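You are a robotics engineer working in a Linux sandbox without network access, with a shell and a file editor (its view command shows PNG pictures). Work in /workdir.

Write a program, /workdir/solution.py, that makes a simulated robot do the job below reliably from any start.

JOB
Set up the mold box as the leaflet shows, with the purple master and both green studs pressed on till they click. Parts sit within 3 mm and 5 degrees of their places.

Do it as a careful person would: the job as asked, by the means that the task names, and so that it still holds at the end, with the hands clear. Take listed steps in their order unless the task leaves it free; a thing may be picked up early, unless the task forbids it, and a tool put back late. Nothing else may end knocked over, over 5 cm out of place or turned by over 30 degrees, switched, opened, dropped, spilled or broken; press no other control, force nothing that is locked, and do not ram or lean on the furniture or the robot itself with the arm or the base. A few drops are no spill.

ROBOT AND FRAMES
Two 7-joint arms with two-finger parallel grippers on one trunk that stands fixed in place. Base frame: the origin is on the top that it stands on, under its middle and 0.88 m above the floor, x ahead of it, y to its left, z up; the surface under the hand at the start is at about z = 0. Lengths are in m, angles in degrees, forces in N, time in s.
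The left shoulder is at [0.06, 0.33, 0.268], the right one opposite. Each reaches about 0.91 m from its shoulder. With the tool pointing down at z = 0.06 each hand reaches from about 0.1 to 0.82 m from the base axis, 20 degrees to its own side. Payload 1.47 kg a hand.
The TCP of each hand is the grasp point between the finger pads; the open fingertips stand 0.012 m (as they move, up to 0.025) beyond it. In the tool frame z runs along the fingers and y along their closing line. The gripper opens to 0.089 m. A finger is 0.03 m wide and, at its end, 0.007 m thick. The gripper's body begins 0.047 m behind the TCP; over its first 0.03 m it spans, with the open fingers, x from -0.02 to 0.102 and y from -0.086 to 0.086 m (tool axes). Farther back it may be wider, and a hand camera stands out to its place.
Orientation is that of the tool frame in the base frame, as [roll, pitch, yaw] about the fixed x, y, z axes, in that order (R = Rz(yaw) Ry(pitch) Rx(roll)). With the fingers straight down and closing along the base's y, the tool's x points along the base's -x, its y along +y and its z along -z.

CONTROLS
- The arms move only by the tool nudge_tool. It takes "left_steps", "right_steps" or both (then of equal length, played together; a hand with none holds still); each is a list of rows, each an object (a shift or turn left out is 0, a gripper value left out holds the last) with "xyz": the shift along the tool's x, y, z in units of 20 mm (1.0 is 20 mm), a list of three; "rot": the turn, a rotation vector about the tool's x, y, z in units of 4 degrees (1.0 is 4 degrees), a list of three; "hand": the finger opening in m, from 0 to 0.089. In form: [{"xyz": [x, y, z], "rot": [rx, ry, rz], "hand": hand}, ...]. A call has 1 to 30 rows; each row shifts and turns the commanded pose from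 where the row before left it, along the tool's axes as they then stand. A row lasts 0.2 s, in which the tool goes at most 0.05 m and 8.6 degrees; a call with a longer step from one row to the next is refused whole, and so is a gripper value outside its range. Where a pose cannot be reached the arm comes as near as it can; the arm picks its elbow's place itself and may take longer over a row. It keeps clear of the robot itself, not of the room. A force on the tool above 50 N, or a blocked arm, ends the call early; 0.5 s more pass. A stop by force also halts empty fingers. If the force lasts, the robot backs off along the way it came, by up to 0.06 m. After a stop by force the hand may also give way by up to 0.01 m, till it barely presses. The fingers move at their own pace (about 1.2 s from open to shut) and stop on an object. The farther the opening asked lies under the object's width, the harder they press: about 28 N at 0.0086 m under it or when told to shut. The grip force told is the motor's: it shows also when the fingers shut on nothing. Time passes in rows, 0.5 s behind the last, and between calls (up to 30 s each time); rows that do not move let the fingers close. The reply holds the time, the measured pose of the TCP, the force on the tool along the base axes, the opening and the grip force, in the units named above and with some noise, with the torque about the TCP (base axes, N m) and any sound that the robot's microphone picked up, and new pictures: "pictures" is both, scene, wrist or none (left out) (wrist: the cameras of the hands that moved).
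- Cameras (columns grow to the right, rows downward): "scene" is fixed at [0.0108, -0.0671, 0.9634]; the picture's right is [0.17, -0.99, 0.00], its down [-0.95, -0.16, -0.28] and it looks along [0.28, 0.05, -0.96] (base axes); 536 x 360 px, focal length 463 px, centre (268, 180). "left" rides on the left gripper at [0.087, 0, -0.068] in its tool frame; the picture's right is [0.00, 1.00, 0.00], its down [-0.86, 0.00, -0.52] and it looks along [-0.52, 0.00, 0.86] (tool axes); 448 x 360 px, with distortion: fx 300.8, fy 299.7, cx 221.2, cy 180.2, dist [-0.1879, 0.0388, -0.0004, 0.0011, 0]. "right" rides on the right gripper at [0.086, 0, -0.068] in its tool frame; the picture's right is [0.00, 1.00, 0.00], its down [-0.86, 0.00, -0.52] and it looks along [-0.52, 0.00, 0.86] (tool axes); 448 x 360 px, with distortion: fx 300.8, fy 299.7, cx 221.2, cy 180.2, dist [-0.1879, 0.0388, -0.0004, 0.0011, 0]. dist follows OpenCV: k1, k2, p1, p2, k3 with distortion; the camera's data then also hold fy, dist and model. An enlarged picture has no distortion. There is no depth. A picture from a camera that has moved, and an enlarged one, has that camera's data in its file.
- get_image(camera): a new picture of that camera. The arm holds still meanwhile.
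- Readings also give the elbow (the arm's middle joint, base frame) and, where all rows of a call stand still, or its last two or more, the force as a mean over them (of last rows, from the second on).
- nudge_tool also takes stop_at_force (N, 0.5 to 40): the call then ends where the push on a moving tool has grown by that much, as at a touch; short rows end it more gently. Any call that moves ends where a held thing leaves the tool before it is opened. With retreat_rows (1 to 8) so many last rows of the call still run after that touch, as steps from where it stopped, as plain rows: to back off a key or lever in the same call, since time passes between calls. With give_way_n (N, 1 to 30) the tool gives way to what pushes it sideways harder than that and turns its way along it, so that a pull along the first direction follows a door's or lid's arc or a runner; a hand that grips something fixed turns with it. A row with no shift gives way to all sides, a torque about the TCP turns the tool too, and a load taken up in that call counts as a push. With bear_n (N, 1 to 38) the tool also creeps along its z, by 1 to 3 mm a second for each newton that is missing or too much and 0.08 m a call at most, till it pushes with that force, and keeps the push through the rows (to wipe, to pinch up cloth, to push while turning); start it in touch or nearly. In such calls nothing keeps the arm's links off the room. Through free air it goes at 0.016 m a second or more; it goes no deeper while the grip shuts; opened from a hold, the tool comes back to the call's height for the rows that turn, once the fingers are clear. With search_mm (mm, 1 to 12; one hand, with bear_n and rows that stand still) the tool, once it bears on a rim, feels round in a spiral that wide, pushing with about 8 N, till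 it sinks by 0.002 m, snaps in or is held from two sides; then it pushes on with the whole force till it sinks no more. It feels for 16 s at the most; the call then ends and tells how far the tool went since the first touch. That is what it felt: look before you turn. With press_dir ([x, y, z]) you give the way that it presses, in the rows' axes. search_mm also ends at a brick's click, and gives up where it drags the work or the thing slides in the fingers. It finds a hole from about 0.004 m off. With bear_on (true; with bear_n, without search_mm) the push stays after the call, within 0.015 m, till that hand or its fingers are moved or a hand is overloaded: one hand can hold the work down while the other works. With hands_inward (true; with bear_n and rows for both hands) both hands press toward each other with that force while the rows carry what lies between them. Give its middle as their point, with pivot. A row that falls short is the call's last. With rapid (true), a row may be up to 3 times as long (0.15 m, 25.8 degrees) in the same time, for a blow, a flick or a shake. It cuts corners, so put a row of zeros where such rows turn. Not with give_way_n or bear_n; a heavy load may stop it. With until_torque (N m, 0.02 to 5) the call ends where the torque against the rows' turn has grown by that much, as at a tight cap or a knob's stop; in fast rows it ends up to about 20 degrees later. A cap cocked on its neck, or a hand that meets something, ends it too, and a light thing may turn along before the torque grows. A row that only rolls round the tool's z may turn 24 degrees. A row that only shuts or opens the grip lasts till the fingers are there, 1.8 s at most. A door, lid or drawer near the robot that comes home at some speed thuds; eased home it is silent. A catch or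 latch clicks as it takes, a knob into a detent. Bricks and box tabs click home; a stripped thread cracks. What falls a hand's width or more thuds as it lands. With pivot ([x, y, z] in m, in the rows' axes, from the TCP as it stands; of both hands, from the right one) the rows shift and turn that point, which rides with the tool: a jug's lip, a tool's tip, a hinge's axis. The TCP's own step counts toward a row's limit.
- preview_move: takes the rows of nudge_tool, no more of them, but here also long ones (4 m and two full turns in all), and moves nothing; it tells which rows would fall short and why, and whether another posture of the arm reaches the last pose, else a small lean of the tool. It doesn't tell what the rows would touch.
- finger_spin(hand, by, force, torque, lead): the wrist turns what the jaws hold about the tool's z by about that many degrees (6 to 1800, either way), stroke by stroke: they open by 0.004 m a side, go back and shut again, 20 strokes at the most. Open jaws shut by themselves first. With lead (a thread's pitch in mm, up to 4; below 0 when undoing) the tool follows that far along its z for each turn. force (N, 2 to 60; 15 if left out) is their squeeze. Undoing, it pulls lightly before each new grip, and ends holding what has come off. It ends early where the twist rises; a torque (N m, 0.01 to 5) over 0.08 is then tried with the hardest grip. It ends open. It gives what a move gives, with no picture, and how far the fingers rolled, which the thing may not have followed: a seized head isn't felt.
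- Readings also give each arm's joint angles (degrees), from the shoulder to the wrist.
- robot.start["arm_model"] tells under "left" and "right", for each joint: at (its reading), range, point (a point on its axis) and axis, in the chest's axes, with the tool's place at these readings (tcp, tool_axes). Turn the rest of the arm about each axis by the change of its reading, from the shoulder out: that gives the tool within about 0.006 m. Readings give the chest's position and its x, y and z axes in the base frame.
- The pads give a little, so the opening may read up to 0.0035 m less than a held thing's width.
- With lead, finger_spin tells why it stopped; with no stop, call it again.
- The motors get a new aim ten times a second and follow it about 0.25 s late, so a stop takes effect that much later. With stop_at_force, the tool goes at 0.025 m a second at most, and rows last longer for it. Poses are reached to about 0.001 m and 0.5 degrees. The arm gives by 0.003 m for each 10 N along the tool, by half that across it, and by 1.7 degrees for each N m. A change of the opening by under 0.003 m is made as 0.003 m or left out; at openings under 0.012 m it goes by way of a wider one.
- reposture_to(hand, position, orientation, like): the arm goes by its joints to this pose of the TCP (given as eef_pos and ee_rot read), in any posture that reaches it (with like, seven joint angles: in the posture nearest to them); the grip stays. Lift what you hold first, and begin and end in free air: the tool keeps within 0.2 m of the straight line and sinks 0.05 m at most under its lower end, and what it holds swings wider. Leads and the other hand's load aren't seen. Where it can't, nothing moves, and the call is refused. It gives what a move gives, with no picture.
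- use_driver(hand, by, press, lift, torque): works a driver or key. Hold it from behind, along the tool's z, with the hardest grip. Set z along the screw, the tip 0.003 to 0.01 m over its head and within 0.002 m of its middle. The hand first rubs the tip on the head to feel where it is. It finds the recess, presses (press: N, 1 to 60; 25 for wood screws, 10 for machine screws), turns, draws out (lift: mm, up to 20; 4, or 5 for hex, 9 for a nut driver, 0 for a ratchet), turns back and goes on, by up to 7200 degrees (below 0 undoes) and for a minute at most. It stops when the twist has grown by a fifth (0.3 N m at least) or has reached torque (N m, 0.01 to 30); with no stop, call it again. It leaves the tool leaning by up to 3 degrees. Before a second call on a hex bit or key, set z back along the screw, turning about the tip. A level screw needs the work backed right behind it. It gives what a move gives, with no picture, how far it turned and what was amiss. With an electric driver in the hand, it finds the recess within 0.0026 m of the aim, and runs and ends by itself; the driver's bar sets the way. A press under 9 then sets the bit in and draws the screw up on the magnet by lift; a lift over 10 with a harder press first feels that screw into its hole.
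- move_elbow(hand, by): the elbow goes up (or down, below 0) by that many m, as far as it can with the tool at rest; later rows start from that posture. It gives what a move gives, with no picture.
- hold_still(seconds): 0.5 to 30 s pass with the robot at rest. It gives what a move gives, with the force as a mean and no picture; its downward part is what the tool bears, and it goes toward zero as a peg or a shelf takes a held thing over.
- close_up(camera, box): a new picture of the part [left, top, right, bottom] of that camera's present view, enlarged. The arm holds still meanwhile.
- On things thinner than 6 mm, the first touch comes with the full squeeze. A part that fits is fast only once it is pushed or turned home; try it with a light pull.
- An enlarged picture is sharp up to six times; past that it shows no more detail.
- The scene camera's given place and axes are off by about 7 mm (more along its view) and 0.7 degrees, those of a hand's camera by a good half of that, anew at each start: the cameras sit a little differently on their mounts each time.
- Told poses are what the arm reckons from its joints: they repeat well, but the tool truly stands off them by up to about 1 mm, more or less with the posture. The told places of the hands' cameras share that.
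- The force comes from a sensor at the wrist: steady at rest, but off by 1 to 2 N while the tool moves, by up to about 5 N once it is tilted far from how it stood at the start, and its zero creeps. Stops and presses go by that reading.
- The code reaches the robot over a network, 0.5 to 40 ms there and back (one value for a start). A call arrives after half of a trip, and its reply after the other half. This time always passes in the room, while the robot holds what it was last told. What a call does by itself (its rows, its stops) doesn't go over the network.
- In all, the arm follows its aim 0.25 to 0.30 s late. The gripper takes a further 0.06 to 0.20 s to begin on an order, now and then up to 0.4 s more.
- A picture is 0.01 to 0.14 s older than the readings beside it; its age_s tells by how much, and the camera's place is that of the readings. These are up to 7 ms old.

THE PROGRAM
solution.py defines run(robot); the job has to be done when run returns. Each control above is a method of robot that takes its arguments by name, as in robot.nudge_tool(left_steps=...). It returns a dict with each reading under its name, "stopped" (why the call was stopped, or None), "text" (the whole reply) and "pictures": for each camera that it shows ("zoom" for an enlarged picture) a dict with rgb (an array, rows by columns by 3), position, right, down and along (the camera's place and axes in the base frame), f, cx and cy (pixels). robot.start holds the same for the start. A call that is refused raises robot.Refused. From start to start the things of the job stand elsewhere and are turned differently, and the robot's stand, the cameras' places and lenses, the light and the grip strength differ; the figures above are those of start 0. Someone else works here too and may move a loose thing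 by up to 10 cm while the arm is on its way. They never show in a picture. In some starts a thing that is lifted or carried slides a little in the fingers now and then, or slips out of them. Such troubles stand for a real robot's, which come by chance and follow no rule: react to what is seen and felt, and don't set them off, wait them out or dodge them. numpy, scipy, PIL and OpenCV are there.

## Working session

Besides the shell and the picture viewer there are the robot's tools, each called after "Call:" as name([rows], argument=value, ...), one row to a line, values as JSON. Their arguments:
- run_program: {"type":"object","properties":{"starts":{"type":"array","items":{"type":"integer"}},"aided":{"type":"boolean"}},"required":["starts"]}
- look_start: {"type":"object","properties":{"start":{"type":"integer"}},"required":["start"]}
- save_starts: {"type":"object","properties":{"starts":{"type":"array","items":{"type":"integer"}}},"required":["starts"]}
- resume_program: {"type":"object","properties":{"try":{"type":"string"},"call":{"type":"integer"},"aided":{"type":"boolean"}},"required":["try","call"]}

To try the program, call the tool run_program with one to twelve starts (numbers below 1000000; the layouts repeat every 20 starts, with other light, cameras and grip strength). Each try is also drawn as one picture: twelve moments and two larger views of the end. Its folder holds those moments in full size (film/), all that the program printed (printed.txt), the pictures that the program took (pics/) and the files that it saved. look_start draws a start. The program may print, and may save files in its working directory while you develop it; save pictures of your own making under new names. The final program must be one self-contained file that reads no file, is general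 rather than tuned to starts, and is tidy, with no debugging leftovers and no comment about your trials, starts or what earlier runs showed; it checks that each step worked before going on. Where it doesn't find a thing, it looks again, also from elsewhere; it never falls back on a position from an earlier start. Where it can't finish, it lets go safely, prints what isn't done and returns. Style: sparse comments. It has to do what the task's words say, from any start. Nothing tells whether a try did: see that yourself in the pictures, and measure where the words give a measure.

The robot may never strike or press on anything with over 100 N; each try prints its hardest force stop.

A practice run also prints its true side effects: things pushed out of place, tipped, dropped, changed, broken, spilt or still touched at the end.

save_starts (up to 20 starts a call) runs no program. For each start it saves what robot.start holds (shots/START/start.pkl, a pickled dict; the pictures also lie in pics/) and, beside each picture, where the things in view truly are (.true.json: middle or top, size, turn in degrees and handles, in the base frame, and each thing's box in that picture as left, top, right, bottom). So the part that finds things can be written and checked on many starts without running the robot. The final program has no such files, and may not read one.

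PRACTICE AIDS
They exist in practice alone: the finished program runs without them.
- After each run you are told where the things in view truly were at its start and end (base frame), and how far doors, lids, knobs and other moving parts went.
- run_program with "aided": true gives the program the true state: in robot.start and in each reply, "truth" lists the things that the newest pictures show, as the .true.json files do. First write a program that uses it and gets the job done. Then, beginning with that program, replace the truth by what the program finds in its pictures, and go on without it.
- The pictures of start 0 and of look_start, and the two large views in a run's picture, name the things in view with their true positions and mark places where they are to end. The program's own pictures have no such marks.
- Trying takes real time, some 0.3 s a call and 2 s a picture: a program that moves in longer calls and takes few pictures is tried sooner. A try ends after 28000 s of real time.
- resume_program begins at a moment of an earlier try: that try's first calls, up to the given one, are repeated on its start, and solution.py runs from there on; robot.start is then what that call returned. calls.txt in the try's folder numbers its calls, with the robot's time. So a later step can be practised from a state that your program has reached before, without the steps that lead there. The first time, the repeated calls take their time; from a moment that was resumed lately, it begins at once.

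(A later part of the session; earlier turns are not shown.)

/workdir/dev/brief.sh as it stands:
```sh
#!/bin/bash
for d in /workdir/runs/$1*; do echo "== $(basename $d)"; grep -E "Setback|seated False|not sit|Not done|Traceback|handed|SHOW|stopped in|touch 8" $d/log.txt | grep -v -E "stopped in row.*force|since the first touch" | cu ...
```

Call:
run_program(starts=[160,161,162,163,164,165,166,167,168,169])

```text
start 160: the program ran to its end; ended at 555 s after 385 calls; force stops 0; side effects: none; picture: runs/048_start160/film.png
truly, at the start (base frame, m): grooved base middle [0.288, 0.028, 0.022], turned -92.0 degrees; blue wall middle [0.261, 0.284, 0.036], turned -2.0 degrees; orange wall middle [0.281, -0.166, 0.036], turned -2.0 degrees; blue wall middle [0.259, 0.224, 0.036], turned -2.0 degrees; orange wall middle [0.279, -0.226, 0.036], turned -2.0 degrees; paperweight master middle [0.179, -0.002, 0.023], turned -149.0 degrees; locating stud middle [0.21, 0.152, 0.016], turned 177.0 degrees; locating stud middle [0.341, -0.079, 0.016], turned -3.0 degrees; paint shaker rubber cup middle [0.453, 0.23, 0.082], slid to -0.0 (shut 0.0, open 0.004); mold box leaflet middle [0.495, -0.06, 0.133], turned -90.0 degrees; paint shaker middle [0.453, 0.23, 0.035], turned -90.0 degrees; mold making board middle [0.273, 0.029, 0.01], turned -92.0 degrees; ultraviolet lamp middle [0.418, -0.42, 0.048], turned -90.0 degrees; paint shaker cord middle [0.627, 0.167, 0.062]; ultraviolet lamp tray middle [0.375, -0.42, 0.019], slid to 0.0 (shut 0.0, open 0.13); resin stirrer paddle middle [0.348, 0.45, 0.184], turned to 0.0 degrees (shut 0.0, open 360.0)
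truly, at the end (base frame, m): grooved base middle [0.288, 0.029, 0.022], turned -92.0 degrees; blue wall middle [0.328, 0.027, 0.048], turned -92.0 degrees; orange wall middle [0.287, -0.011, 0.048], turned -2.0 degrees; blue wall middle [0.248, 0.03, 0.048], turned 88.0 degrees; orange wall middle [0.289, 0.068, 0.048], turned -2.0 degrees; paperweight master middle [0.288, 0.029, 0.041], turned -149.0 degrees; locating stud middle [0.313, 0.002, 0.036], turned -31.0 degrees; locating stud middle [0.264, 0.055, 0.036], turned -125.0 degrees; ink bottle middle [0.568, -0.35, 0.578], turned -110.0 degrees; ink bottle middle [0.569, -0.304, 0.578], turned -58.0 degrees; ink bottle middle [0.565, -0.397, 0.578], turned -108.0 degrees; ink bottle middle [0.567, -0.252, 0.578], turned -100.0 degrees; ink bottle middle [0.567, -0.445, 0.578], turned -112.0 degrees; ink bottle middle [0.566, -0.493, 0.578], turned -91.0 degrees
truly, parts that move: paint shaker rubber cup slides from 0 (shut) to 4 (open) mm: -0 at the start, -0 to -0 on the way, -0 at the end; ultraviolet lamp tray slides from 0 (shut) to 130 (open) mm: 0 at the start, 0 to 0 on the way, 0 at the end; resin stirrer paddle turns from 0 (shut) to 360 (open) degrees: 0 at the start, 0 to 0 on the way, 0 at the end; resin stirrer power switch turns from 0 (shut) to 40 (open) degrees: -0 at the start, -0 to -0 on the way, -0 at the end; resin bench first stack first drawer slides from 0 (shut) to 380 (open) mm: 0 at the start, 0 to 0 on the way, 0 at the end; ultraviolet lamp start button slides from 0 (shut) to 3 (open) mm: -0 at the start, -0 to -0 on the way, -0 at the end
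The mold box is set up.
END calls 385 views 72 cpu 26

start 161: the program ran to its end; ended at 558 s after 379 calls; force stops 0; side effects: none; picture: runs/048_start161/film.png
truly, at the start (base frame, m): grooved base middle [0.275, 0.113, 0.022], turned -92.0 degrees; blue wall middle [0.247, 0.369, 0.036], turned -2.0 degrees; orange wall middle [0.268, -0.082, 0.036], turned -2.0 degrees; blue wall middle [0.246, 0.309, 0.036], turned -2.0 degrees; orange wall middle [0.267, -0.142, 0.036], turned -2.0 degrees; paperweight master middle [0.192, -0.037, 0.023], turned -143.0 degrees; locating stud middle [0.176, 0.275, 0.016], turned 134.0 degrees; locating stud middle [0.244, -0.014, 0.016], turned 36.0 degrees; paint shaker rubber cup middle [0.453, 0.33, 0.082], slid to -0.0 (shut 0.0, open 0.004); resin stirrer head middle [0.397, 0.55, 0.299], slid to 0.0 (shut 0.0, open 0.11); mold box leaflet middle [0.491, 0.039, 0.133], turned -91.0 degrees; resin stirrer plug middle [0.673, 0.45, 0.24], turned -90.0 degrees; paint shaker plug middle [0.673, 0.25, 0.24], turned -90.0 degrees; paint shaker middle [0.453, 0.33, 0.035], turned -90.0 degrees; resin stirrer power switch middle [0.399, 0.498, 0.035], turned to -0.0 degrees (shut 0.0, open 40.0); paint shaker cord middle [0.627, 0.267, 0.062]
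truly, at the end (base frame, m): grooved base middle [0.276, 0.115, 0.022], turned -92.0 degrees; blue wall middle [0.316, 0.113, 0.048], turned -91.0 degrees; orange wall middle [0.275, 0.075, 0.048], turned -2.0 degrees; blue wall middle [0.236, 0.116, 0.048], turned 89.0 degrees; orange wall middle [0.277, 0.155, 0.048], turned -2.0 degrees; paperweight master middle [0.276, 0.115, 0.041], turned -129.0 degrees; locating stud middle [0.301, 0.088, 0.036], turned -67.0 degrees; locating stud middle [0.251, 0.141, 0.036], turned -71.0 degrees; ink bottle middle [0.565, -0.297, 0.578], turned -108.0 degrees; ink bottle middle [0.567, -0.345, 0.578], turned -112.0 degrees; ink bottle middle [0.566, -0.393, 0.578], turned -91.0 degrees; ink bottle middle [0.568, -0.25, 0.578], turned -110.0 degrees; ink bottle middle [0.569, -0.204, 0.578], turned -58.0 degrees; ink bottle middle [0.567, -0.152, 0.578], turned -100.0 degrees
truly, parts that move: paint shaker rubber cup slides from 0 (shut) to 4 (open) mm: -0 at the start, -0 to -0 on the way, -0 at the end; resin stirrer head slides from 0 (shut) to 110 (open) mm: 0 at the start, 0 to 0 on the way, 0 at the end; resin stirrer power switch turns from 0 (shut) to 40 (open) degrees: -0 at the start, -0 to -0 on the way, -0 at the end; ultraviolet lamp start button slides from 0 (shut) to 3 (open) mm: -0 at the start, -0 to -0 on the way, -0 at the end; ultraviolet lamp tray slides from 0 (shut) to 130 (open) mm: 0 at the start, 0 to 0 on the way, 0 at the end; resin bench first stack first drawer slides from 0 (shut) to 380 (open) mm: 0 at the start, 0 to 0 on the way, 0 at the end; resin stirrer paddle turns from 0 (shut) to 360 (open) degrees: 0 at the start, 0 to 0 on the way, 0 at the end; resin bench first stack second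 drawer slides from 0 (shut) to 380 (open) mm: 0 at the start, 0 to 0 on the way, 0 at the end
The mold box is set up.
END calls 379 views 63 cpu 27

start 162: the program ran to its end; ended at 570 s after 414 calls; force stops 0; side effects: none; picture: runs/048_start162/film.png
truly, at the start (base frame, m): grooved base middle [0.198, -0.1, 0.022], turned -94.0 degrees; blue wall middle [0.265, 0.248, 0.036], turned 0.0 degrees; orange wall middle [0.299, -0.202, 0.036], turned 0.0 degrees; blue wall middle [0.265, 0.188, 0.036], turned 0.0 degrees; orange wall middle [0.299, -0.262, 0.036], turned 0.0 degrees; paperweight master middle [0.209, 0.135, 0.023], turned 123.0 degrees; locating stud middle [0.214, 0.051, 0.016], turned 64.0 degrees; locating stud middle [0.304, -0.134, 0.016], turned 66.0 degrees; ultraviolet lamp start button middle [0.368, -0.485, 0.1], slid to -0.0 (shut 0.0, open 0.003); mold box leaflet middle [0.508, -0.079, 0.133], turned -90.0 degrees; ultraviolet lamp middle [0.418, -0.42, 0.048], turned -90.0 degrees; ultraviolet lamp tray middle [0.375, -0.42, 0.019], slid to 0.0 (shut 0.0, open 0.13); paint shaker rubber cup middle [0.453, 0.23, 0.082], slid to -0.0 (shut 0.0, open 0.004); mold making board middle [0.285, -0.007, 0.01], turned -90.0 degrees; paint shaker cord middle [0.627, 0.167, 0.062]; resin pendant middle [0.233, -0.62, 0.004], turned -180.0 degrees
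truly, at the end (base frame, m): grooved base middle [0.237, -0.1, 0.022], turned -95.0 degrees; blue wall middle [0.277, -0.103, 0.048], turned -95.0 degrees; orange wall middle [0.233, -0.14, 0.048], turned -5.0 degrees; blue wall middle [0.197, -0.097, 0.048], turned -95.0 degrees; orange wall middle [0.241, -0.06, 0.048], turned -4.0 degrees; paperweight master middle [0.237, -0.1, 0.041], turned 79.0 degrees; locating stud middle [0.26, -0.128, 0.036], turned 78.0 degrees; locating stud middle [0.214, -0.073, 0.036], turned -177.0 degrees; ink bottle middle [0.568, -0.35, 0.578], turned -110.0 degrees; ink bottle middle [0.569, -0.303, 0.578], turned -58.0 degrees; ink bottle middle [0.565, -0.397, 0.578], turned -108.0 degrees; ink bottle middle [0.567, -0.252, 0.578], turned -100.0 degrees; ink bottle middle [0.567, -0.445, 0.578], turned -112.0 degrees; ink bottle middle [0.567, -0.493, 0.578], turned -91.0 degrees; resin stirrer head middle [0.396, 0.45, 0.299], slid to 0.0 (shut 0.0, open 0.11)
truly, parts that move: ultraviolet lamp start button slides from 0 (shut) to 3 (open) mm: -0 at the start, -0 to -0 on the way, -0 at the end; ultraviolet lamp tray slides from 0 (shut) to 130 (open) mm: 0 at the start, 0 to 0 on the way, 0 at the end; paint shaker rubber cup slides from 0 (shut) to 4 (open) mm: -0 at the start, -0 to -0 on the way, -0 at the end; resin stirrer head slides from 0 (shut) to 110 (open) mm: 0 at the start, 0 to 0 on the way, 0 at the end; resin stirrer paddle turns from 0 (shut) to 360 (open) degrees: 0 at the start, 0 to 0 on the way, 0 at the end; resin stirrer power switch turns from 0 (shut) to 40 (open) degrees: -0 at the start, -0 to -0 on the way, -0 at the end; resin bench first stack first drawer slides from 0 (shut) to 380 (open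) mm: 0 at the start, 0 to 0 on the way, 0 at the end
The mold box is set up.
END calls 414 views 71 cpu 24

start 163: the program ran to its end; ended at 759 s after 503 calls; force stops 0; side effects: none; picture: runs/048_start163/film.png
truly, at the start (base frame, m): grooved base middle [0.207, 0.052, 0.022], turned 113.0 degrees; blue wall middle [0.228, 0.3, 0.036], turned 2.0 degrees; orange wall middle [0.277, -0.149, 0.036], turned 2.0 degrees; blue wall middle [0.23, 0.24, 0.036], turned 2.0 degrees; orange wall middle [0.279, -0.209, 0.036], turned 2.0 degrees; paperweight master middle [0.307, 0.196, 0.023], turned -66.0 degrees; locating stud middle [0.257, 0.333, 0.016], turned 88.0 degrees; locating stud middle [0.227, 0.324, 0.016], turned -91.0 degrees; mold box leaflet middle [0.489, -0.013, 0.133], turned -88.0 degrees; paint shaker rubber cup middle [0.453, 0.28, 0.082], slid to -0.0 (shut 0.0, open 0.004); ultraviolet lamp middle [0.418, -0.37, 0.048], turned -90.0 degrees; paint shaker plug middle [0.673, 0.2, 0.24], turned -90.0 degrees; ultraviolet lamp tray middle [0.375, -0.37, 0.019], slid to 0.0 (shut 0.0, open 0.13); ultraviolet lamp start button middle [0.368, -0.435, 0.1], slid to -0.0 (shut 0.0, open 0.003); paint shaker middle [0.453, 0.28, 0.035], turned -90.0 degrees; mold making board middle [0.256, 0.046, 0.01], turned -88.0 degrees
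truly, at the end (base frame, m): grooved base middle [0.207, 0.052, 0.022], turned 113.0 degrees; blue wall middle [0.243, 0.068, 0.048], turned -67.0 degrees; orange wall middle [0.191, 0.09, 0.048], turned -157.0 degrees; blue wall middle [0.17, 0.037, 0.048], turned -67.0 degrees; orange wall middle [0.222, 0.016, 0.048], turned -157.0 degrees; paperweight master middle [0.207, 0.052, 0.041], turned -111.0 degrees; locating stud middle [0.24, 0.039, 0.036], turned -60.0 degrees; locating stud middle [0.173, 0.066, 0.036], turned 44.0 degrees; ink bottle middle [0.565, -0.347, 0.578], turned -108.0 degrees; ink bottle middle [0.568, -0.3, 0.578], turned -110.0 degrees; ink bottle middle [0.567, -0.395, 0.578], turned -112.0 degrees; ink bottle middle [0.569, -0.253, 0.578], turned -58.0 degrees; ink bottle middle [0.567, -0.443, 0.578], turned -91.0 degrees; ink bottle middle [0.567, -0.202, 0.578], turned -100.0 degrees
truly, parts that move: paint shaker rubber cup slides from 0 (shut) to 4 (open) mm: -0 at the start, -0 to -0 on the way, -0 at the end; ultraviolet lamp tray slides from 0 (shut) to 130 (open) mm: 0 at the start, 0 to 0 on the way, 0 at the end; ultraviolet lamp start button slides from 0 (shut) to 3 (open) mm: -0 at the start, -0 to -0 on the way, -0 at the end; resin stirrer power switch turns from 0 (shut) to 40 (open) degrees: -0 at the start, -0 to -0 on the way, -0 at the end; resin stirrer paddle turns from 0 (shut) to 360 (open) degrees: 0 at the start, 0 to 0 on the way, 0 at the end
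The mold box is set up.
END calls 503 views 86 cpu 43

start 164: the program ran to its end; ended at 637 s after 428 calls; force stops 0; side effects: none; picture: runs/048_start164/film.png
truly, at the start (base frame, m): grooved base middle [0.145, -0.1, 0.022], turned -9.0 degrees; blue wall middle [0.215, 0.245, 0.036], turned 0.0 degrees; orange wall middle [0.249, -0.205, 0.036], turned 0.0 degrees; blue wall middle [0.215, 0.185, 0.036], turned 0.0 degrees; orange wall middle [0.249, -0.265, 0.036], turned 0.0 degrees; paperweight master middle [0.126, 0.047, 0.02], turned 34.0 degrees; locating stud middle [0.26, -0.173, 0.016], turned 124.0 degrees; locating stud middle [0.329, -0.148, 0.016], turned 125.0 degrees; ultraviolet lamp plug middle [0.623, -0.52, 0.24], turned -90.0 degrees; ultraviolet lamp start button middle [0.318, -0.485, 0.1], slid to -0.0 (shut 0.0, open 0.003); ultraviolet lamp middle [0.368, -0.42, 0.048], turned -90.0 degrees; mold box leaflet middle [0.486, -0.078, 0.133], turned -90.0 degrees; paint shaker plug middle [0.623, 0.15, 0.24], turned -90.0 degrees; ultraviolet lamp cord middle [0.576, -0.497, 0.061]; ultraviolet lamp tray middle [0.325, -0.42, 0.019], slid to 0.0 (shut 0.0, open 0.13); felt wiping block middle [0.473, -0.62, 0.017], turned -90.0 degrees
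truly, at the end (base frame, m): grooved base middle [0.183, -0.101, 0.022], turned -13.0 degrees; blue wall middle [0.193, -0.061, 0.048], turned -13.0 degrees; orange wall middle [0.222, -0.109, 0.048], turned 77.0 degrees; blue wall middle [0.175, -0.139, 0.048], turned -13.0 degrees; orange wall middle [0.145, -0.091, 0.048], turned -103.0 degrees; paperweight master middle [0.183, -0.101, 0.041], turned 35.0 degrees; locating stud middle [0.153, -0.12, 0.036], turned 55.0 degrees; locating stud middle [0.214, -0.082, 0.036], turned 54.0 degrees; ink bottle middle [0.518, -0.35, 0.578], turned -110.0 degrees; ink bottle middle [0.519, -0.303, 0.578], turned -58.0 degrees; ink bottle middle [0.515, -0.397, 0.578], turned -108.0 degrees; ink bottle middle [0.517, -0.252, 0.578], turned -100.0 degrees; ink bottle middle [0.517, -0.445, 0.578], turned -112.0 degrees; ink bottle middle [0.517, -0.493, 0.578], turned -91.0 degrees
truly, parts that move: ultraviolet lamp start button slides from 0 (shut) to 3 (open) mm: -0 at the start, -0 to -0 on the way, -0 at the end; ultraviolet lamp tray slides from 0 (shut) to 130 (open) mm: 0 at the start, 0 to 0 on the way, 0 at the end; paint shaker rubber cup slides from 0 (shut) to 4 (open) mm: -0 at the start, -0 to -0 on the way, -0 at the end; resin stirrer power switch turns from 0 (shut) to 40 (open) degrees: -0 at the start, -0 to -0 on the way, -0 at the end; resin stirrer paddle turns from 0 (shut) to 360 (open) degrees: 0 at the start, 0 to 0 on the way, 0 at the end
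The mold box is set up.
END calls 428 views 74 cpu 51

start 165: the program ran to its end; ended at 551 s after 365 calls; force stops 0; side effects: none; picture: runs/048_start165/film.png
truly, at the start (base frame, m): grooved base middle [0.291, 0.111, 0.022], turned -90.0 degrees; blue wall middle [0.255, 0.366, 0.036], turned 0.0 degrees; orange wall middle [0.291, -0.084, 0.036], turned 0.0 degrees; blue wall middle [0.255, 0.306, 0.036], turned 0.0 degrees; orange wall middle [0.291, -0.144, 0.036], turned 0.0 degrees; paperweight master middle [0.217, -0.022, 0.023], turned 140.0 degrees; locating stud middle [0.334, -0.047, 0.016], turned 105.0 degrees; locating stud middle [0.268, 0.276, 0.016], turned -41.0 degrees; paint shaker rubber cup middle [0.453, 0.33, 0.082], slid to -0.0 (shut 0.0, open 0.004); mold box leaflet middle [0.512, 0.037, 0.133], turned -89.0 degrees; paint shaker plug middle [0.673, 0.25, 0.24], turned -90.0 degrees; paint shaker middle [0.453, 0.33, 0.035], turned -90.0 degrees; paint shaker cord middle [0.627, 0.267, 0.062]; mold making board middle [0.276, 0.111, 0.01], turned -90.0 degrees; ultraviolet lamp middle [0.418, -0.32, 0.048], turned -90.0 degrees; ultraviolet lamp start button middle [0.368, -0.385, 0.1], slid to -0.0 (shut 0.0, open 0.003)
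truly, at the end (base frame, m): grooved base middle [0.291, 0.111, 0.022], turned -90.0 degrees; blue wall middle [0.331, 0.112, 0.048], turned -89.0 degrees; orange wall middle [0.292, 0.071, 0.048], turned 1.0 degrees; blue wall middle [0.251, 0.111, 0.048], turned 91.0 degrees; orange wall middle [0.29, 0.151, 0.048], turned 0.0 degrees; paperweight master middle [0.291, 0.111, 0.041], turned 170.0 degrees; locating stud middle [0.266, 0.136, 0.036], turned -70.0 degrees; locating stud middle [0.317, 0.085, 0.036], turned -89.0 degrees; ink bottle middle [0.567, -0.345, 0.578], turned -112.0 degrees; ink bottle middle [0.565, -0.297, 0.578], turned -108.0 degrees; ink bottle middle [0.566, -0.393, 0.578], turned -91.0 degrees; ink bottle middle [0.568, -0.25, 0.578], turned -110.0 degrees; ink bottle middle [0.569, -0.204, 0.578], turned -58.0 degrees; ink bottle middle [0.567, -0.152, 0.578], turned -100.0 degrees
truly, parts that move: paint shaker rubber cup slides from 0 (shut) to 4 (open) mm: -0 at the start, -0 to -0 on the way, -0 at the end; ultraviolet lamp start button slides from 0 (shut) to 3 (open) mm: -0 at the start, -0 to -0 on the way, -0 at the end; resin stirrer head slides from 0 (shut) to 110 (open) mm: 0 at the start, 0 to 0 on the way, 0 at the end; resin stirrer paddle turns from 0 (shut) to 360 (open) degrees: 0 at the start, 0 to 0 on the way, 0 at the end; ultraviolet lamp tray slides from 0 (shut) to 130 (open) mm: 0 at the start, 0 to 0 on the way, 0 at the end; resin stirrer power switch turns from 0 (shut) to 40 (open) degrees: -0 at the start, -0 to -0 on the way, -0 at the end
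The mold box is set up.
END calls 365 views 63 cpu 26

start 166: the program ran to its end; ended at 498 s after 342 calls; force stops 0; side effects: none; picture: runs/048_start166/film.png
truly, at the start (base frame, m): grooved base middle [0.28, 0.032, 0.022], turned 2.0 degrees; blue wall middle [0.253, 0.257, 0.036], turned -1.0 degrees; orange wall middle [0.283, -0.193, 0.036], turned -1.0 degrees; blue wall middle [0.253, 0.197, 0.036], turned -1.0 degrees; orange wall middle [0.282, -0.253, 0.036], turned -1.0 degrees; paperweight master middle [0.323, -0.118, 0.023], turned 147.0 degrees; locating stud middle [0.358, 0.178, 0.016], turned 147.0 degrees; locating stud middle [0.291, 0.17, 0.016], turned -81.0 degrees; paint shaker rubber cup middle [0.453, 0.23, 0.082], slid to -0.0 (shut 0.0, open 0.004); mold box leaflet middle [0.509, -0.081, 0.133], turned -91.0 degrees; paint shaker plug middle [0.673, 0.15, 0.24], turned -90.0 degrees; paint shaker middle [0.453, 0.23, 0.035], turned -90.0 degrees; mold making board middle [0.271, 0.002, 0.01], turned -91.0 degrees; paint shaker cord middle [0.627, 0.167, 0.062]; ultraviolet lamp middle [0.418, -0.42, 0.048], turned -90.0 degrees; ultraviolet lamp start button middle [0.368, -0.485, 0.1], slid to -0.0 (shut 0.0, open 0.003)
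truly, at the end (base frame, m): grooved base middle [0.279, 0.031, 0.022], turned 2.0 degrees; blue wall middle [0.281, -0.008, 0.048], turned 2.0 degrees; orange wall middle [0.239, 0.031, 0.048], turned -88.0 degrees; blue wall middle [0.278, 0.072, 0.048], turned 2.0 degrees; orange wall middle [0.32, 0.033, 0.048], turned -88.0 degrees; paperweight master middle [0.279, 0.031, 0.041], turned -168.0 degrees; locating stud middle [0.255, 0.005, 0.036], turned -113.0 degrees; locating stud middle [0.304, 0.058, 0.036], turned -165.0 degrees; ink bottle middle [0.568, -0.35, 0.578], turned -110.0 degrees; ink bottle middle [0.569, -0.304, 0.578], turned -58.0 degrees; ink bottle middle [0.565, -0.397, 0.578], turned -108.0 degrees; ink bottle middle [0.567, -0.252, 0.578], turned -100.0 degrees; ink bottle middle [0.567, -0.445, 0.578], turned -112.0 degrees; ink bottle middle [0.566, -0.493, 0.578], turned -91.0 degrees; resin stirrer head middle [0.396, 0.45, 0.299], slid to 0.0 (shut 0.0, open 0.11)
truly, parts that move: paint shaker rubber cup slides from 0 (shut) to 4 (open) mm: -0 at the start, -0 to -0 on the way, -0 at the end; ultraviolet lamp start button slides from 0 (shut) to 3 (open) mm: -0 at the start, -0 to -0 on the way, -0 at the end; resin stirrer head slides from 0 (shut) to 110 (open) mm: 0 at the start, 0 to 0 on the way, 0 at the end; resin stirrer paddle turns from 0 (shut) to 360 (open) degrees: 0 at the start, 0 to 0 on the way, 0 at the end; ultraviolet lamp tray slides from 0 (shut) to 130 (open) mm: 0 at the start, 0 to 0 on the way, 0 at the end; resin stirrer power switch turns from 0 (shut) to 40 (open) degrees: -0 at the start, -0 to -0 on the way, -0 at the end
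The mold box is set up.
END calls 342 views 63 cpu 27

start 167: the program ran to its end; ended at 469 s after 334 calls; force stops 0; side effects: none; picture: runs/048_start167/film.png
truly, at the start (base frame, m): grooved base middle [0.3, -0.01, 0.022], turned -90.0 degrees; blue wall middle [0.265, 0.245, 0.036], turned 0.0 degrees; orange wall middle [0.299, -0.205, 0.036], turned 0.0 degrees; blue wall middle [0.265, 0.185, 0.036], turned 0.0 degrees; orange wall middle [0.299, -0.265, 0.036], turned 0.0 degrees; paperweight master middle [0.224, -0.155, 0.023], turned -79.0 degrees; locating stud middle [0.163, 0.195, 0.007], turned -111.0 degrees; locating stud middle [0.334, -0.103, 0.016], turned -49.0 degrees; paint shaker plug middle [0.673, 0.15, 0.24], turned -90.0 degrees; paint shaker rubber cup middle [0.453, 0.23, 0.082], slid to -0.0 (shut 0.0, open 0.004); paint shaker middle [0.453, 0.23, 0.035], turned -90.0 degrees; paint shaker cord middle [0.627, 0.167, 0.062]; mold box leaflet middle [0.517, -0.073, 0.133], turned -88.0 degrees; resin stirrer plug middle [0.673, 0.35, 0.24], turned -90.0 degrees; ultraviolet lamp middle [0.418, -0.42, 0.048], turned -90.0 degrees; ultraviolet lamp start button middle [0.368, -0.485, 0.1], slid to -0.0 (shut 0.0, open 0.003)
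truly, at the end (base frame, m): grooved base middle [0.3, -0.01, 0.022], turned -90.0 degrees; blue wall middle [0.341, -0.009, 0.048], turned -90.0 degrees; orange wall middle [0.301, -0.05, 0.048], turned 0.0 degrees; blue wall middle [0.261, -0.01, 0.048], turned -90.0 degrees; orange wall middle [0.3, 0.03, 0.048], turned 0.0 degrees; paperweight master middle [0.3, -0.01, 0.041], turned -34.0 degrees; locating stud middle [0.326, -0.036, 0.036], turned -144.0 degrees; locating stud middle [0.275, 0.015, 0.036], turned 131.0 degrees; ink bottle middle [0.568, -0.35, 0.578], turned -110.0 degrees; ink bottle middle [0.569, -0.304, 0.578], turned -58.0 degrees; ink bottle middle [0.565, -0.397, 0.578], turned -108.0 degrees; ink bottle middle [0.567, -0.252, 0.578], turned -100.0 degrees; ink bottle middle [0.567, -0.445, 0.578], turned -112.0 degrees; ink bottle middle [0.566, -0.493, 0.578], turned -91.0 degrees
truly, parts that move: paint shaker rubber cup slides from 0 (shut) to 4 (open) mm: -0 at the start, -0 to -0 on the way, -0 at the end; ultraviolet lamp start button slides from 0 (shut) to 3 (open) mm: -0 at the start, -0 to -0 on the way, -0 at the end; resin stirrer paddle turns from 0 (shut) to 360 (open) degrees: 0 at the start, 0 to 0 on the way, 0 at the end; ultraviolet lamp tray slides from 0 (shut) to 130 (open) mm: 0 at the start, 0 to 0 on the way, 0 at the end; resin stirrer power switch turns from 0 (shut) to 40 (open) degrees: -0 at the start, -0 to -0 on the way, -0 at the end; resin bench first stack first drawer slides from 0 (shut) to 380 (open) mm: 0 at the start, 0 to 0 on the way, 0 at the end; resin bench first stack second drawer slides from 0 (shut) to 380 (open) mm: 0 at the start, 0 to 0 on the way, 0 at the end
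The mold box is set up.
END calls 334 views 63 cpu 25

start 168: the program ran to its end; ended at 579 s after 374 calls; force stops 0; side effects: none; picture: runs/048_start168/film.png
truly, at the start (base frame, m): grooved base middle [0.296, 0.041, 0.022], turned -90.0 degrees; blue wall middle [0.26, 0.296, 0.036], turned 0.0 degrees; orange wall middle [0.297, -0.154, 0.036], turned 0.0 degrees; blue wall middle [0.26, 0.236, 0.036], turned 0.0 degrees; orange wall middle [0.297, -0.214, 0.036], turned 0.0 degrees; paperweight master middle [0.172, 0.171, 0.02], turned 29.0 degrees; locating stud middle [0.154, 0.099, 0.007], turned -122.0 degrees; locating stud middle [0.352, -0.06, 0.016], turned -61.0 degrees; paint shaker rubber cup middle [0.453, 0.28, 0.082], slid to -0.0 (shut 0.0, open 0.004); mold box leaflet middle [0.507, -0.023, 0.133], turned -90.0 degrees; paint shaker middle [0.453, 0.28, 0.035], turned -90.0 degrees; ultraviolet lamp start button middle [0.368, -0.435, 0.1], slid to -0.0 (shut 0.0, open 0.003); paint shaker cord middle [0.627, 0.217, 0.062]; ultraviolet lamp middle [0.418, -0.37, 0.048], turned -90.0 degrees; mold making board middle [0.281, 0.041, 0.01], turned -90.0 degrees; ultraviolet lamp tray middle [0.375, -0.37, 0.019], slid to 0.0 (shut 0.0, open 0.13)
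truly, at the end (base frame, m): grooved base middle [0.296, 0.042, 0.022], turned -89.0 degrees; blue wall middle [0.337, 0.042, 0.048], turned -89.0 degrees; orange wall middle [0.297, 0.001, 0.048], turned 1.0 degrees; blue wall middle [0.257, 0.041, 0.048], turned 91.0 degrees; orange wall middle [0.296, 0.082, 0.048], turned 1.0 degrees; paperweight master middle [0.296, 0.042, 0.041], turned 0.0 degrees; locating stud middle [0.322, 0.016, 0.036], turned 29.0 degrees; locating stud middle [0.271, 0.067, 0.036], turned 23.0 degrees; ink bottle middle [0.565, -0.347, 0.578], turned -108.0 degrees; ink bottle middle [0.568, -0.3, 0.578], turned -110.0 degrees; ink bottle middle [0.567, -0.395, 0.578], turned -112.0 degrees; ink bottle middle [0.569, -0.254, 0.578], turned -58.0 degrees; ink bottle middle [0.566, -0.443, 0.578], turned -91.0 degrees; ink bottle middle [0.567, -0.202, 0.578], turned -100.0 degrees
truly, parts that move: paint shaker rubber cup slides from 0 (shut) to 4 (open) mm: -0 at the start, -0 to -0 on the way, -0 at the end; ultraviolet lamp start button slides from 0 (shut) to 3 (open) mm: -0 at the start, -0 to -0 on the way, -0 at the end; ultraviolet lamp tray slides from 0 (shut) to 130 (open) mm: 0 at the start, 0 to 0 on the way, 0 at the end; resin stirrer power switch turns from 0 (shut) to 40 (open) degrees: -0 at the start, -0 to -0 on the way, -0 at the end; resin bench first stack first drawer slides from 0 (shut) to 380 (open) mm: 0 at the start, 0 to 0 on the way, 0 at the end; resin stirrer paddle turns from 0 (shut) to 360 (open) degrees: 0 at the start, 0 to 0 on the way, 0 at the end
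The mold box is set up.
END calls 374 views 69 cpu 30

start 169: the program ran to its end; ended at 495 s after 350 calls; force stops 0; side effects: none; picture: runs/048_start169/film.png
truly, at the start (base frame, m): grooved base middle [0.207, 0.021, 0.022], turned 22.0 degrees; blue wall middle [0.255, 0.266, 0.036], turned -1.0 degrees; orange wall middle [0.285, -0.185, 0.036], turned -1.0 degrees; blue wall middle [0.255, 0.206, 0.036], turned -1.0 degrees; orange wall middle [0.284, -0.245, 0.036], turned -1.0 degrees; paperweight master middle [0.178, -0.225, 0.023], turned -106.0 degrees; locating stud middle [0.176, 0.235, 0.016], turned -52.0 degrees; locating stud middle [0.331, 0.03, 0.016], turned 110.0 degrees; paint shaker rubber cup middle [0.453, 0.23, 0.082], slid to -0.0 (shut 0.0, open 0.004); paint shaker plug middle [0.673, 0.15, 0.24], turned -90.0 degrees; paint shaker middle [0.453, 0.23, 0.035], turned -90.0 degrees; resin stirrer head middle [0.396, 0.45, 0.299], slid to 0.0 (shut 0.0, open 0.11); paint shaker cord middle [0.627, 0.167, 0.062]; mold box leaflet middle [0.517, -0.06, 0.133], turned -92.0 degrees; resin stirrer paddle middle [0.348, 0.45, 0.184], turned to 0.0 degrees (shut 0.0, open 360.0); ultraviolet lamp middle [0.418, -0.42, 0.048], turned -90.0 degrees
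truly, at the end (base frame, m): grooved base middle [0.22, 0.023, 0.022], turned 21.0 degrees; blue wall middle [0.234, -0.015, 0.048], turned 21.0 degrees; orange wall middle [0.183, 0.008, 0.048], turned -69.0 degrees; blue wall middle [0.206, 0.06, 0.048], turned 21.0 degrees; orange wall middle [0.258, 0.037, 0.048], turned -69.0 degrees; paperweight master middle [0.22, 0.023, 0.041], turned -91.0 degrees; locating stud middle [0.205, -0.01, 0.036], turned -134.0 degrees; locating stud middle [0.235, 0.056, 0.036], turned -62.0 degrees; ink bottle middle [0.568, -0.35, 0.578], turned -110.0 degrees; ink bottle middle [0.569, -0.304, 0.578], turned -58.0 degrees; ink bottle middle [0.565, -0.397, 0.578], turned -108.0 degrees; ink bottle middle [0.567, -0.252, 0.578], turned -100.0 degrees; ink bottle middle [0.567, -0.445, 0.578], turned -112.0 degrees; ink bottle middle [0.566, -0.493, 0.578], turned -91.0 degrees; resin stirrer head middle [0.396, 0.45, 0.299], slid to 0.0 (shut 0.0, open 0.11)
truly, parts that move: paint shaker rubber cup slides from 0 (shut) to 4 (open) mm: -0 at the start, -0 to -0 on the way, -0 at the end; resin stirrer head slides from 0 (shut) to 110 (open) mm: 0 at the start, 0 to 0 on the way, 0 at the end; resin stirrer paddle turns from 0 (shut) to 360 (open) degrees: 0 at the start, 0 to 0 on the way, 0 at the end; ultraviolet lamp tray slides from 0 (shut) to 130 (open) mm: 0 at the start, 0 to 0 on the way, 0 at the end; ultraviolet lamp start button slides from 0 (shut) to 3 (open) mm: -0 at the start, -0 to -0 on the way, -0 at the end; resin stirrer power switch turns from 0 (shut) to 40 (open) degrees: -0 at the start, -0 to -0 on the way, -0 at the end; resin bench first stack first drawer slides from 0 (shut) to 380 (open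) mm: 0 at the start, 0 to 0 on the way, 0 at the end; resin bench first stack second drawer slides from 0 (shut) to 380 (open) mm: 0 at the start, 0 to 0 on the way, 0 at the end
The mold box is set up.
END calls 350 views 65 cpu 27
```

```bash
cd /workdir/dev; ./brief.sh 048; ls ../runs/048_start160/film | head -20; grep -l leant ../runs/048*/log.txt
```

```text
== 048_start160
Setback: the stud slipped out of the fingers
      #246 nudge_tool ['stopped in row 5 (right hand): the held thing left the tool; the commanded pose is now the measured one']
Setback: the blue wall slipped out of the fingers
   refused 0 picks 11 wall-touches 5
== 048_start161
   refused 0 picks 10 wall-touches 4
== 048_start162
      #73 nudge_tool ['stopped in row 11 (right hand): the held thing left the tool; the commanded pose is now the measured one']
Setback: the stud slipped out of the fingers
Setback: the blue wall did not go into its groove
   refused 0 picks 11 wall-touches 17
== 048_start163
Setback: the orange wall slipped out of the fingers
      #355 nudge_tool ['stopped in row 8 (right hand): the held thing left the tool; the commanded pose is now the measured one']
Setback: the orange wall slipped out of the fingers
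Setback: out of reach
  handed over #450 left 0.0059
   refused 0 picks 13 wall-touches 8
== 048_start164
   refused 0 picks 13 wall-touches 4
== 048_start165
   refused 0 picks 10 wall-touches 4
== 048_start166
   refused 0 picks 10 wall-touches 4
== 048_start167
   refused 0 picks 10 wall-touches 5
== 048_start168
Setback: the master slipped out of the fingers
      #232 nudge_tool ['stopped in row 6 (right hand): the held thing left the tool; the commanded pose is now the measured one']
Setback: the blue wall slipped out of the fingers
   refused 0 picks 10 wall-touches 4
== 048_start169
   refused 0 picks 10 wall-touches 4
00_0s.png
01_23s.png
02_56s.png
03_79s.png
04_101s.png
05_128s.png
06_188s.png
07_236s.png
08_290s.png
09_360s.png
10_496s.png
11_555s.png
```

```bash
cd /workdir/dev; grep -n -B20 -A22 "did not go into" ../runs/048_start162/log.txt | cut -c1-150; echo ......; grep -n -B8 -A14 "out of reach" ../runs/048_start163/log.txt | cut -c1-150
```

```text
68-  base True [ 0.2373 -0.1008  0.0263] 175.6 0.04 [4] no truth
69-STEP #222 advance ['blue'] t=320 cpu=20
70-  refine 0.08 n48 blue [0.2656 0.1875 0.036 ] tilt 0 az -180 | no truth
71-  refine 1.38 n48 blue [0.2656 0.1884 0.036 ] tilt 0 az 180 | no truth
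72-  picked #240 right head 180 w 0.0061 in_hand [0.     0.     0.0279] q [  47.   22.   25.  102.  -11.   58. -104.]
73-  base True [ 0.2372 -0.1009  0.0266] 175.7 0.02 [4] no truth
74-  HELD blue not in view 0.0061
75-      #248 touch 3 at [-0.2  0.7  7.5]
76-      #251 touch 7 at [ 0.3  0.3 11.9]
77-      #253 touch 7 at [ 0.7  0.1 12.3]
78-      #255 touch 7 at [-1.  -0.1 12. ]
79-      #257 touch 7 at [-0.1 -0.  12.2]
80-      #259 touch 7 at [-0.1 -0.  11.8]
81-      #261 touch 7 at [ 0.2  0.2 11.9]
82-      #263 touch 7 at [ 1.1  0.  12.2]
83-      #265 touch 7 at [-2.2  0.2 11.8]
84-      #267 touch 7 at [ 0.3 -0.5 12. ]
85-      #269 touch 7 at [-0.  -0.1 12. ]
86-      #271 touch 7 at [-0.1 -0.1 11.7]
87-      #273 touch 7 at [ 0.3  0.6 11.5]
88:Setback: the blue wall did not go into its groove
89-      #279 touch 2.5 at [ 0.2  0.2 36.6]
90-  let go #279 [0.2662 0.1232 0.0705] part [0.2661 0.1233 0.0426] head 180 q [  49.   19.   17.  122.   -8.   40. -109.]
91-  refine 0.05 n48 blue [0.2656 0.123  0.036 ] tilt 0 az 180 | no truth
92-  refine 0.52 n48 blue [0.2656 0.1235 0.036 ] tilt 0 az 180 | no truth
93-  picked #298 left head 0 w 0.0061 in_hand [-0.0004 -0.      0.0284] q [ 17. -35.  27. 157.  19.  57.  30.]
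94-  base True [ 0.2378 -0.1006  0.0271] 175.4 0.06 [4] no truth
95-  HELD blue not in view 0.0061
96-      #306 touch 3 at [ 0.2 -1.3  7.1]
97-      #309 touch 7 at [-0.1 -0.2  5.1]
98-  let go #309 [ 0.1978 -0.098   0.0767] part [ 0.1978 -0.0975  0.0483] head -94 q [ 35.  13.  37. 132. -12.  39. -13.]
99-STEP #310 advance ['blue'] t=434 cpu=22
100-  refine 0.20 n48 blue [ 0.1982 -0.0979  0.0482] tilt 0 az -95 | no truth
101-  seated True drift 0.6 [4] blue [ 0.1977 -0.0978  0.0482] tilt 0 az -95 | no truth
102-  refine 0.08 n48 blue [0.2658 0.2476 0.036 ] tilt 0 az 0 | no truth
103-  refine 0.50 n48 blue [0.2658 0.2481 0.036 ] tilt 0 az 0 | no truth
104-  picked #332 right head -0 w 0.0061 in_hand [ 0.0004 -0.      0.0274] q [ 57.  32.  18.  85. -11.  64.  77.]
105-  base True [ 0.237  -0.1001  0.027 ] 175.5 0.04 [3] no truth
106-  HELD blue not in view 0.0061
107-      #340 touch 3 at [-0.  -0.   7.3]
108-      #343 touch 7 at [0.  0.5 4.9]
109-  let go #343 [ 0.277  -0.1024  0.0756] part [ 0.277  -0.1029  0.0482] head -94 q [ 39. -13.   8. 160.   3.  34. 138.]
110-STEP #344 advance ['orange'] t=482 cpu=23
......
121-      #398 touch 7 at [ 0.2  0.1 14.1]
122-      #400 touch 7 at [ 0.2 -0.1 14.5]
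123-      #402 touch 7 at [ 0.1  0.3 13.9]
124-      #404 touch 7 at [ 0.1  0.4 12.9]
125-      #408 touch 7 at [1.3 0.5 5.4]
126-  let go #408 [0.2322 0.0193 0.0808] part [0.2248 0.0162 0.0543] head 23 q [ 33.  -3.  21. 147.  27.  43.  55.]
127-STEP #409 advance ['orange'] t=606 cpu=38
128-  inspect 0.63 right orange [ 0.2692 -0.1126  0.0117] tilt 78 az 18 | no truth
129:Setback: out of reach
130-  inspect 0.39 right orange [ 0.2683 -0.1118  0.0188] tilt 75 az 17 | no truth
131-  refine 0.83 n48 orange [ 0.2683 -0.1117  0.0188] tilt 75 az 17 | no truth
132-  picked #438 right head -163 w 0.054 in_hand [-0.04    0.      0.0212] q [  32.  -27.   27.  155.    1.   59. -142.]
133-  handed over #450 left 0.0059
134-      #458 touch 2.5 at [ 0.3 -0.3 28.6]
135-  let go #458 [ 0.2451 -0.0837  0.0638] part [ 0.2612 -0.0837  0.0345] head 180 q [ 35.  13.  34. 134. -34.  35. -84.]
136-STEP #460 advance ['orange'] t=704 cpu=42
137-  refine 0.23 n48 orange [0.223  0.0155 0.0484] tilt 0 az -157 | no truth
138-  seated True drift 0.0 [3] orange [0.2236 0.0161 0.0484] tilt 0 az -157 | no truth
139-  refine 0.23 n48 orange [ 0.2613 -0.0844  0.036 ] tilt 0 az 179 | no truth
140-  refine 1.29 n48 orange [ 0.2613 -0.0845  0.036 ] tilt 0 az 180 | no truth
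141-  picked #479 right head 180 w 0.0059 in_hand [-0.0001  0.      0.0287] q [  20.  -29.   30.  152.   18.   55. -144.]
142-  base True [0.207  0.0531 0.0267] -156.5 0.03 [2] no truth
143-  HELD orange not in view 0.0059
```

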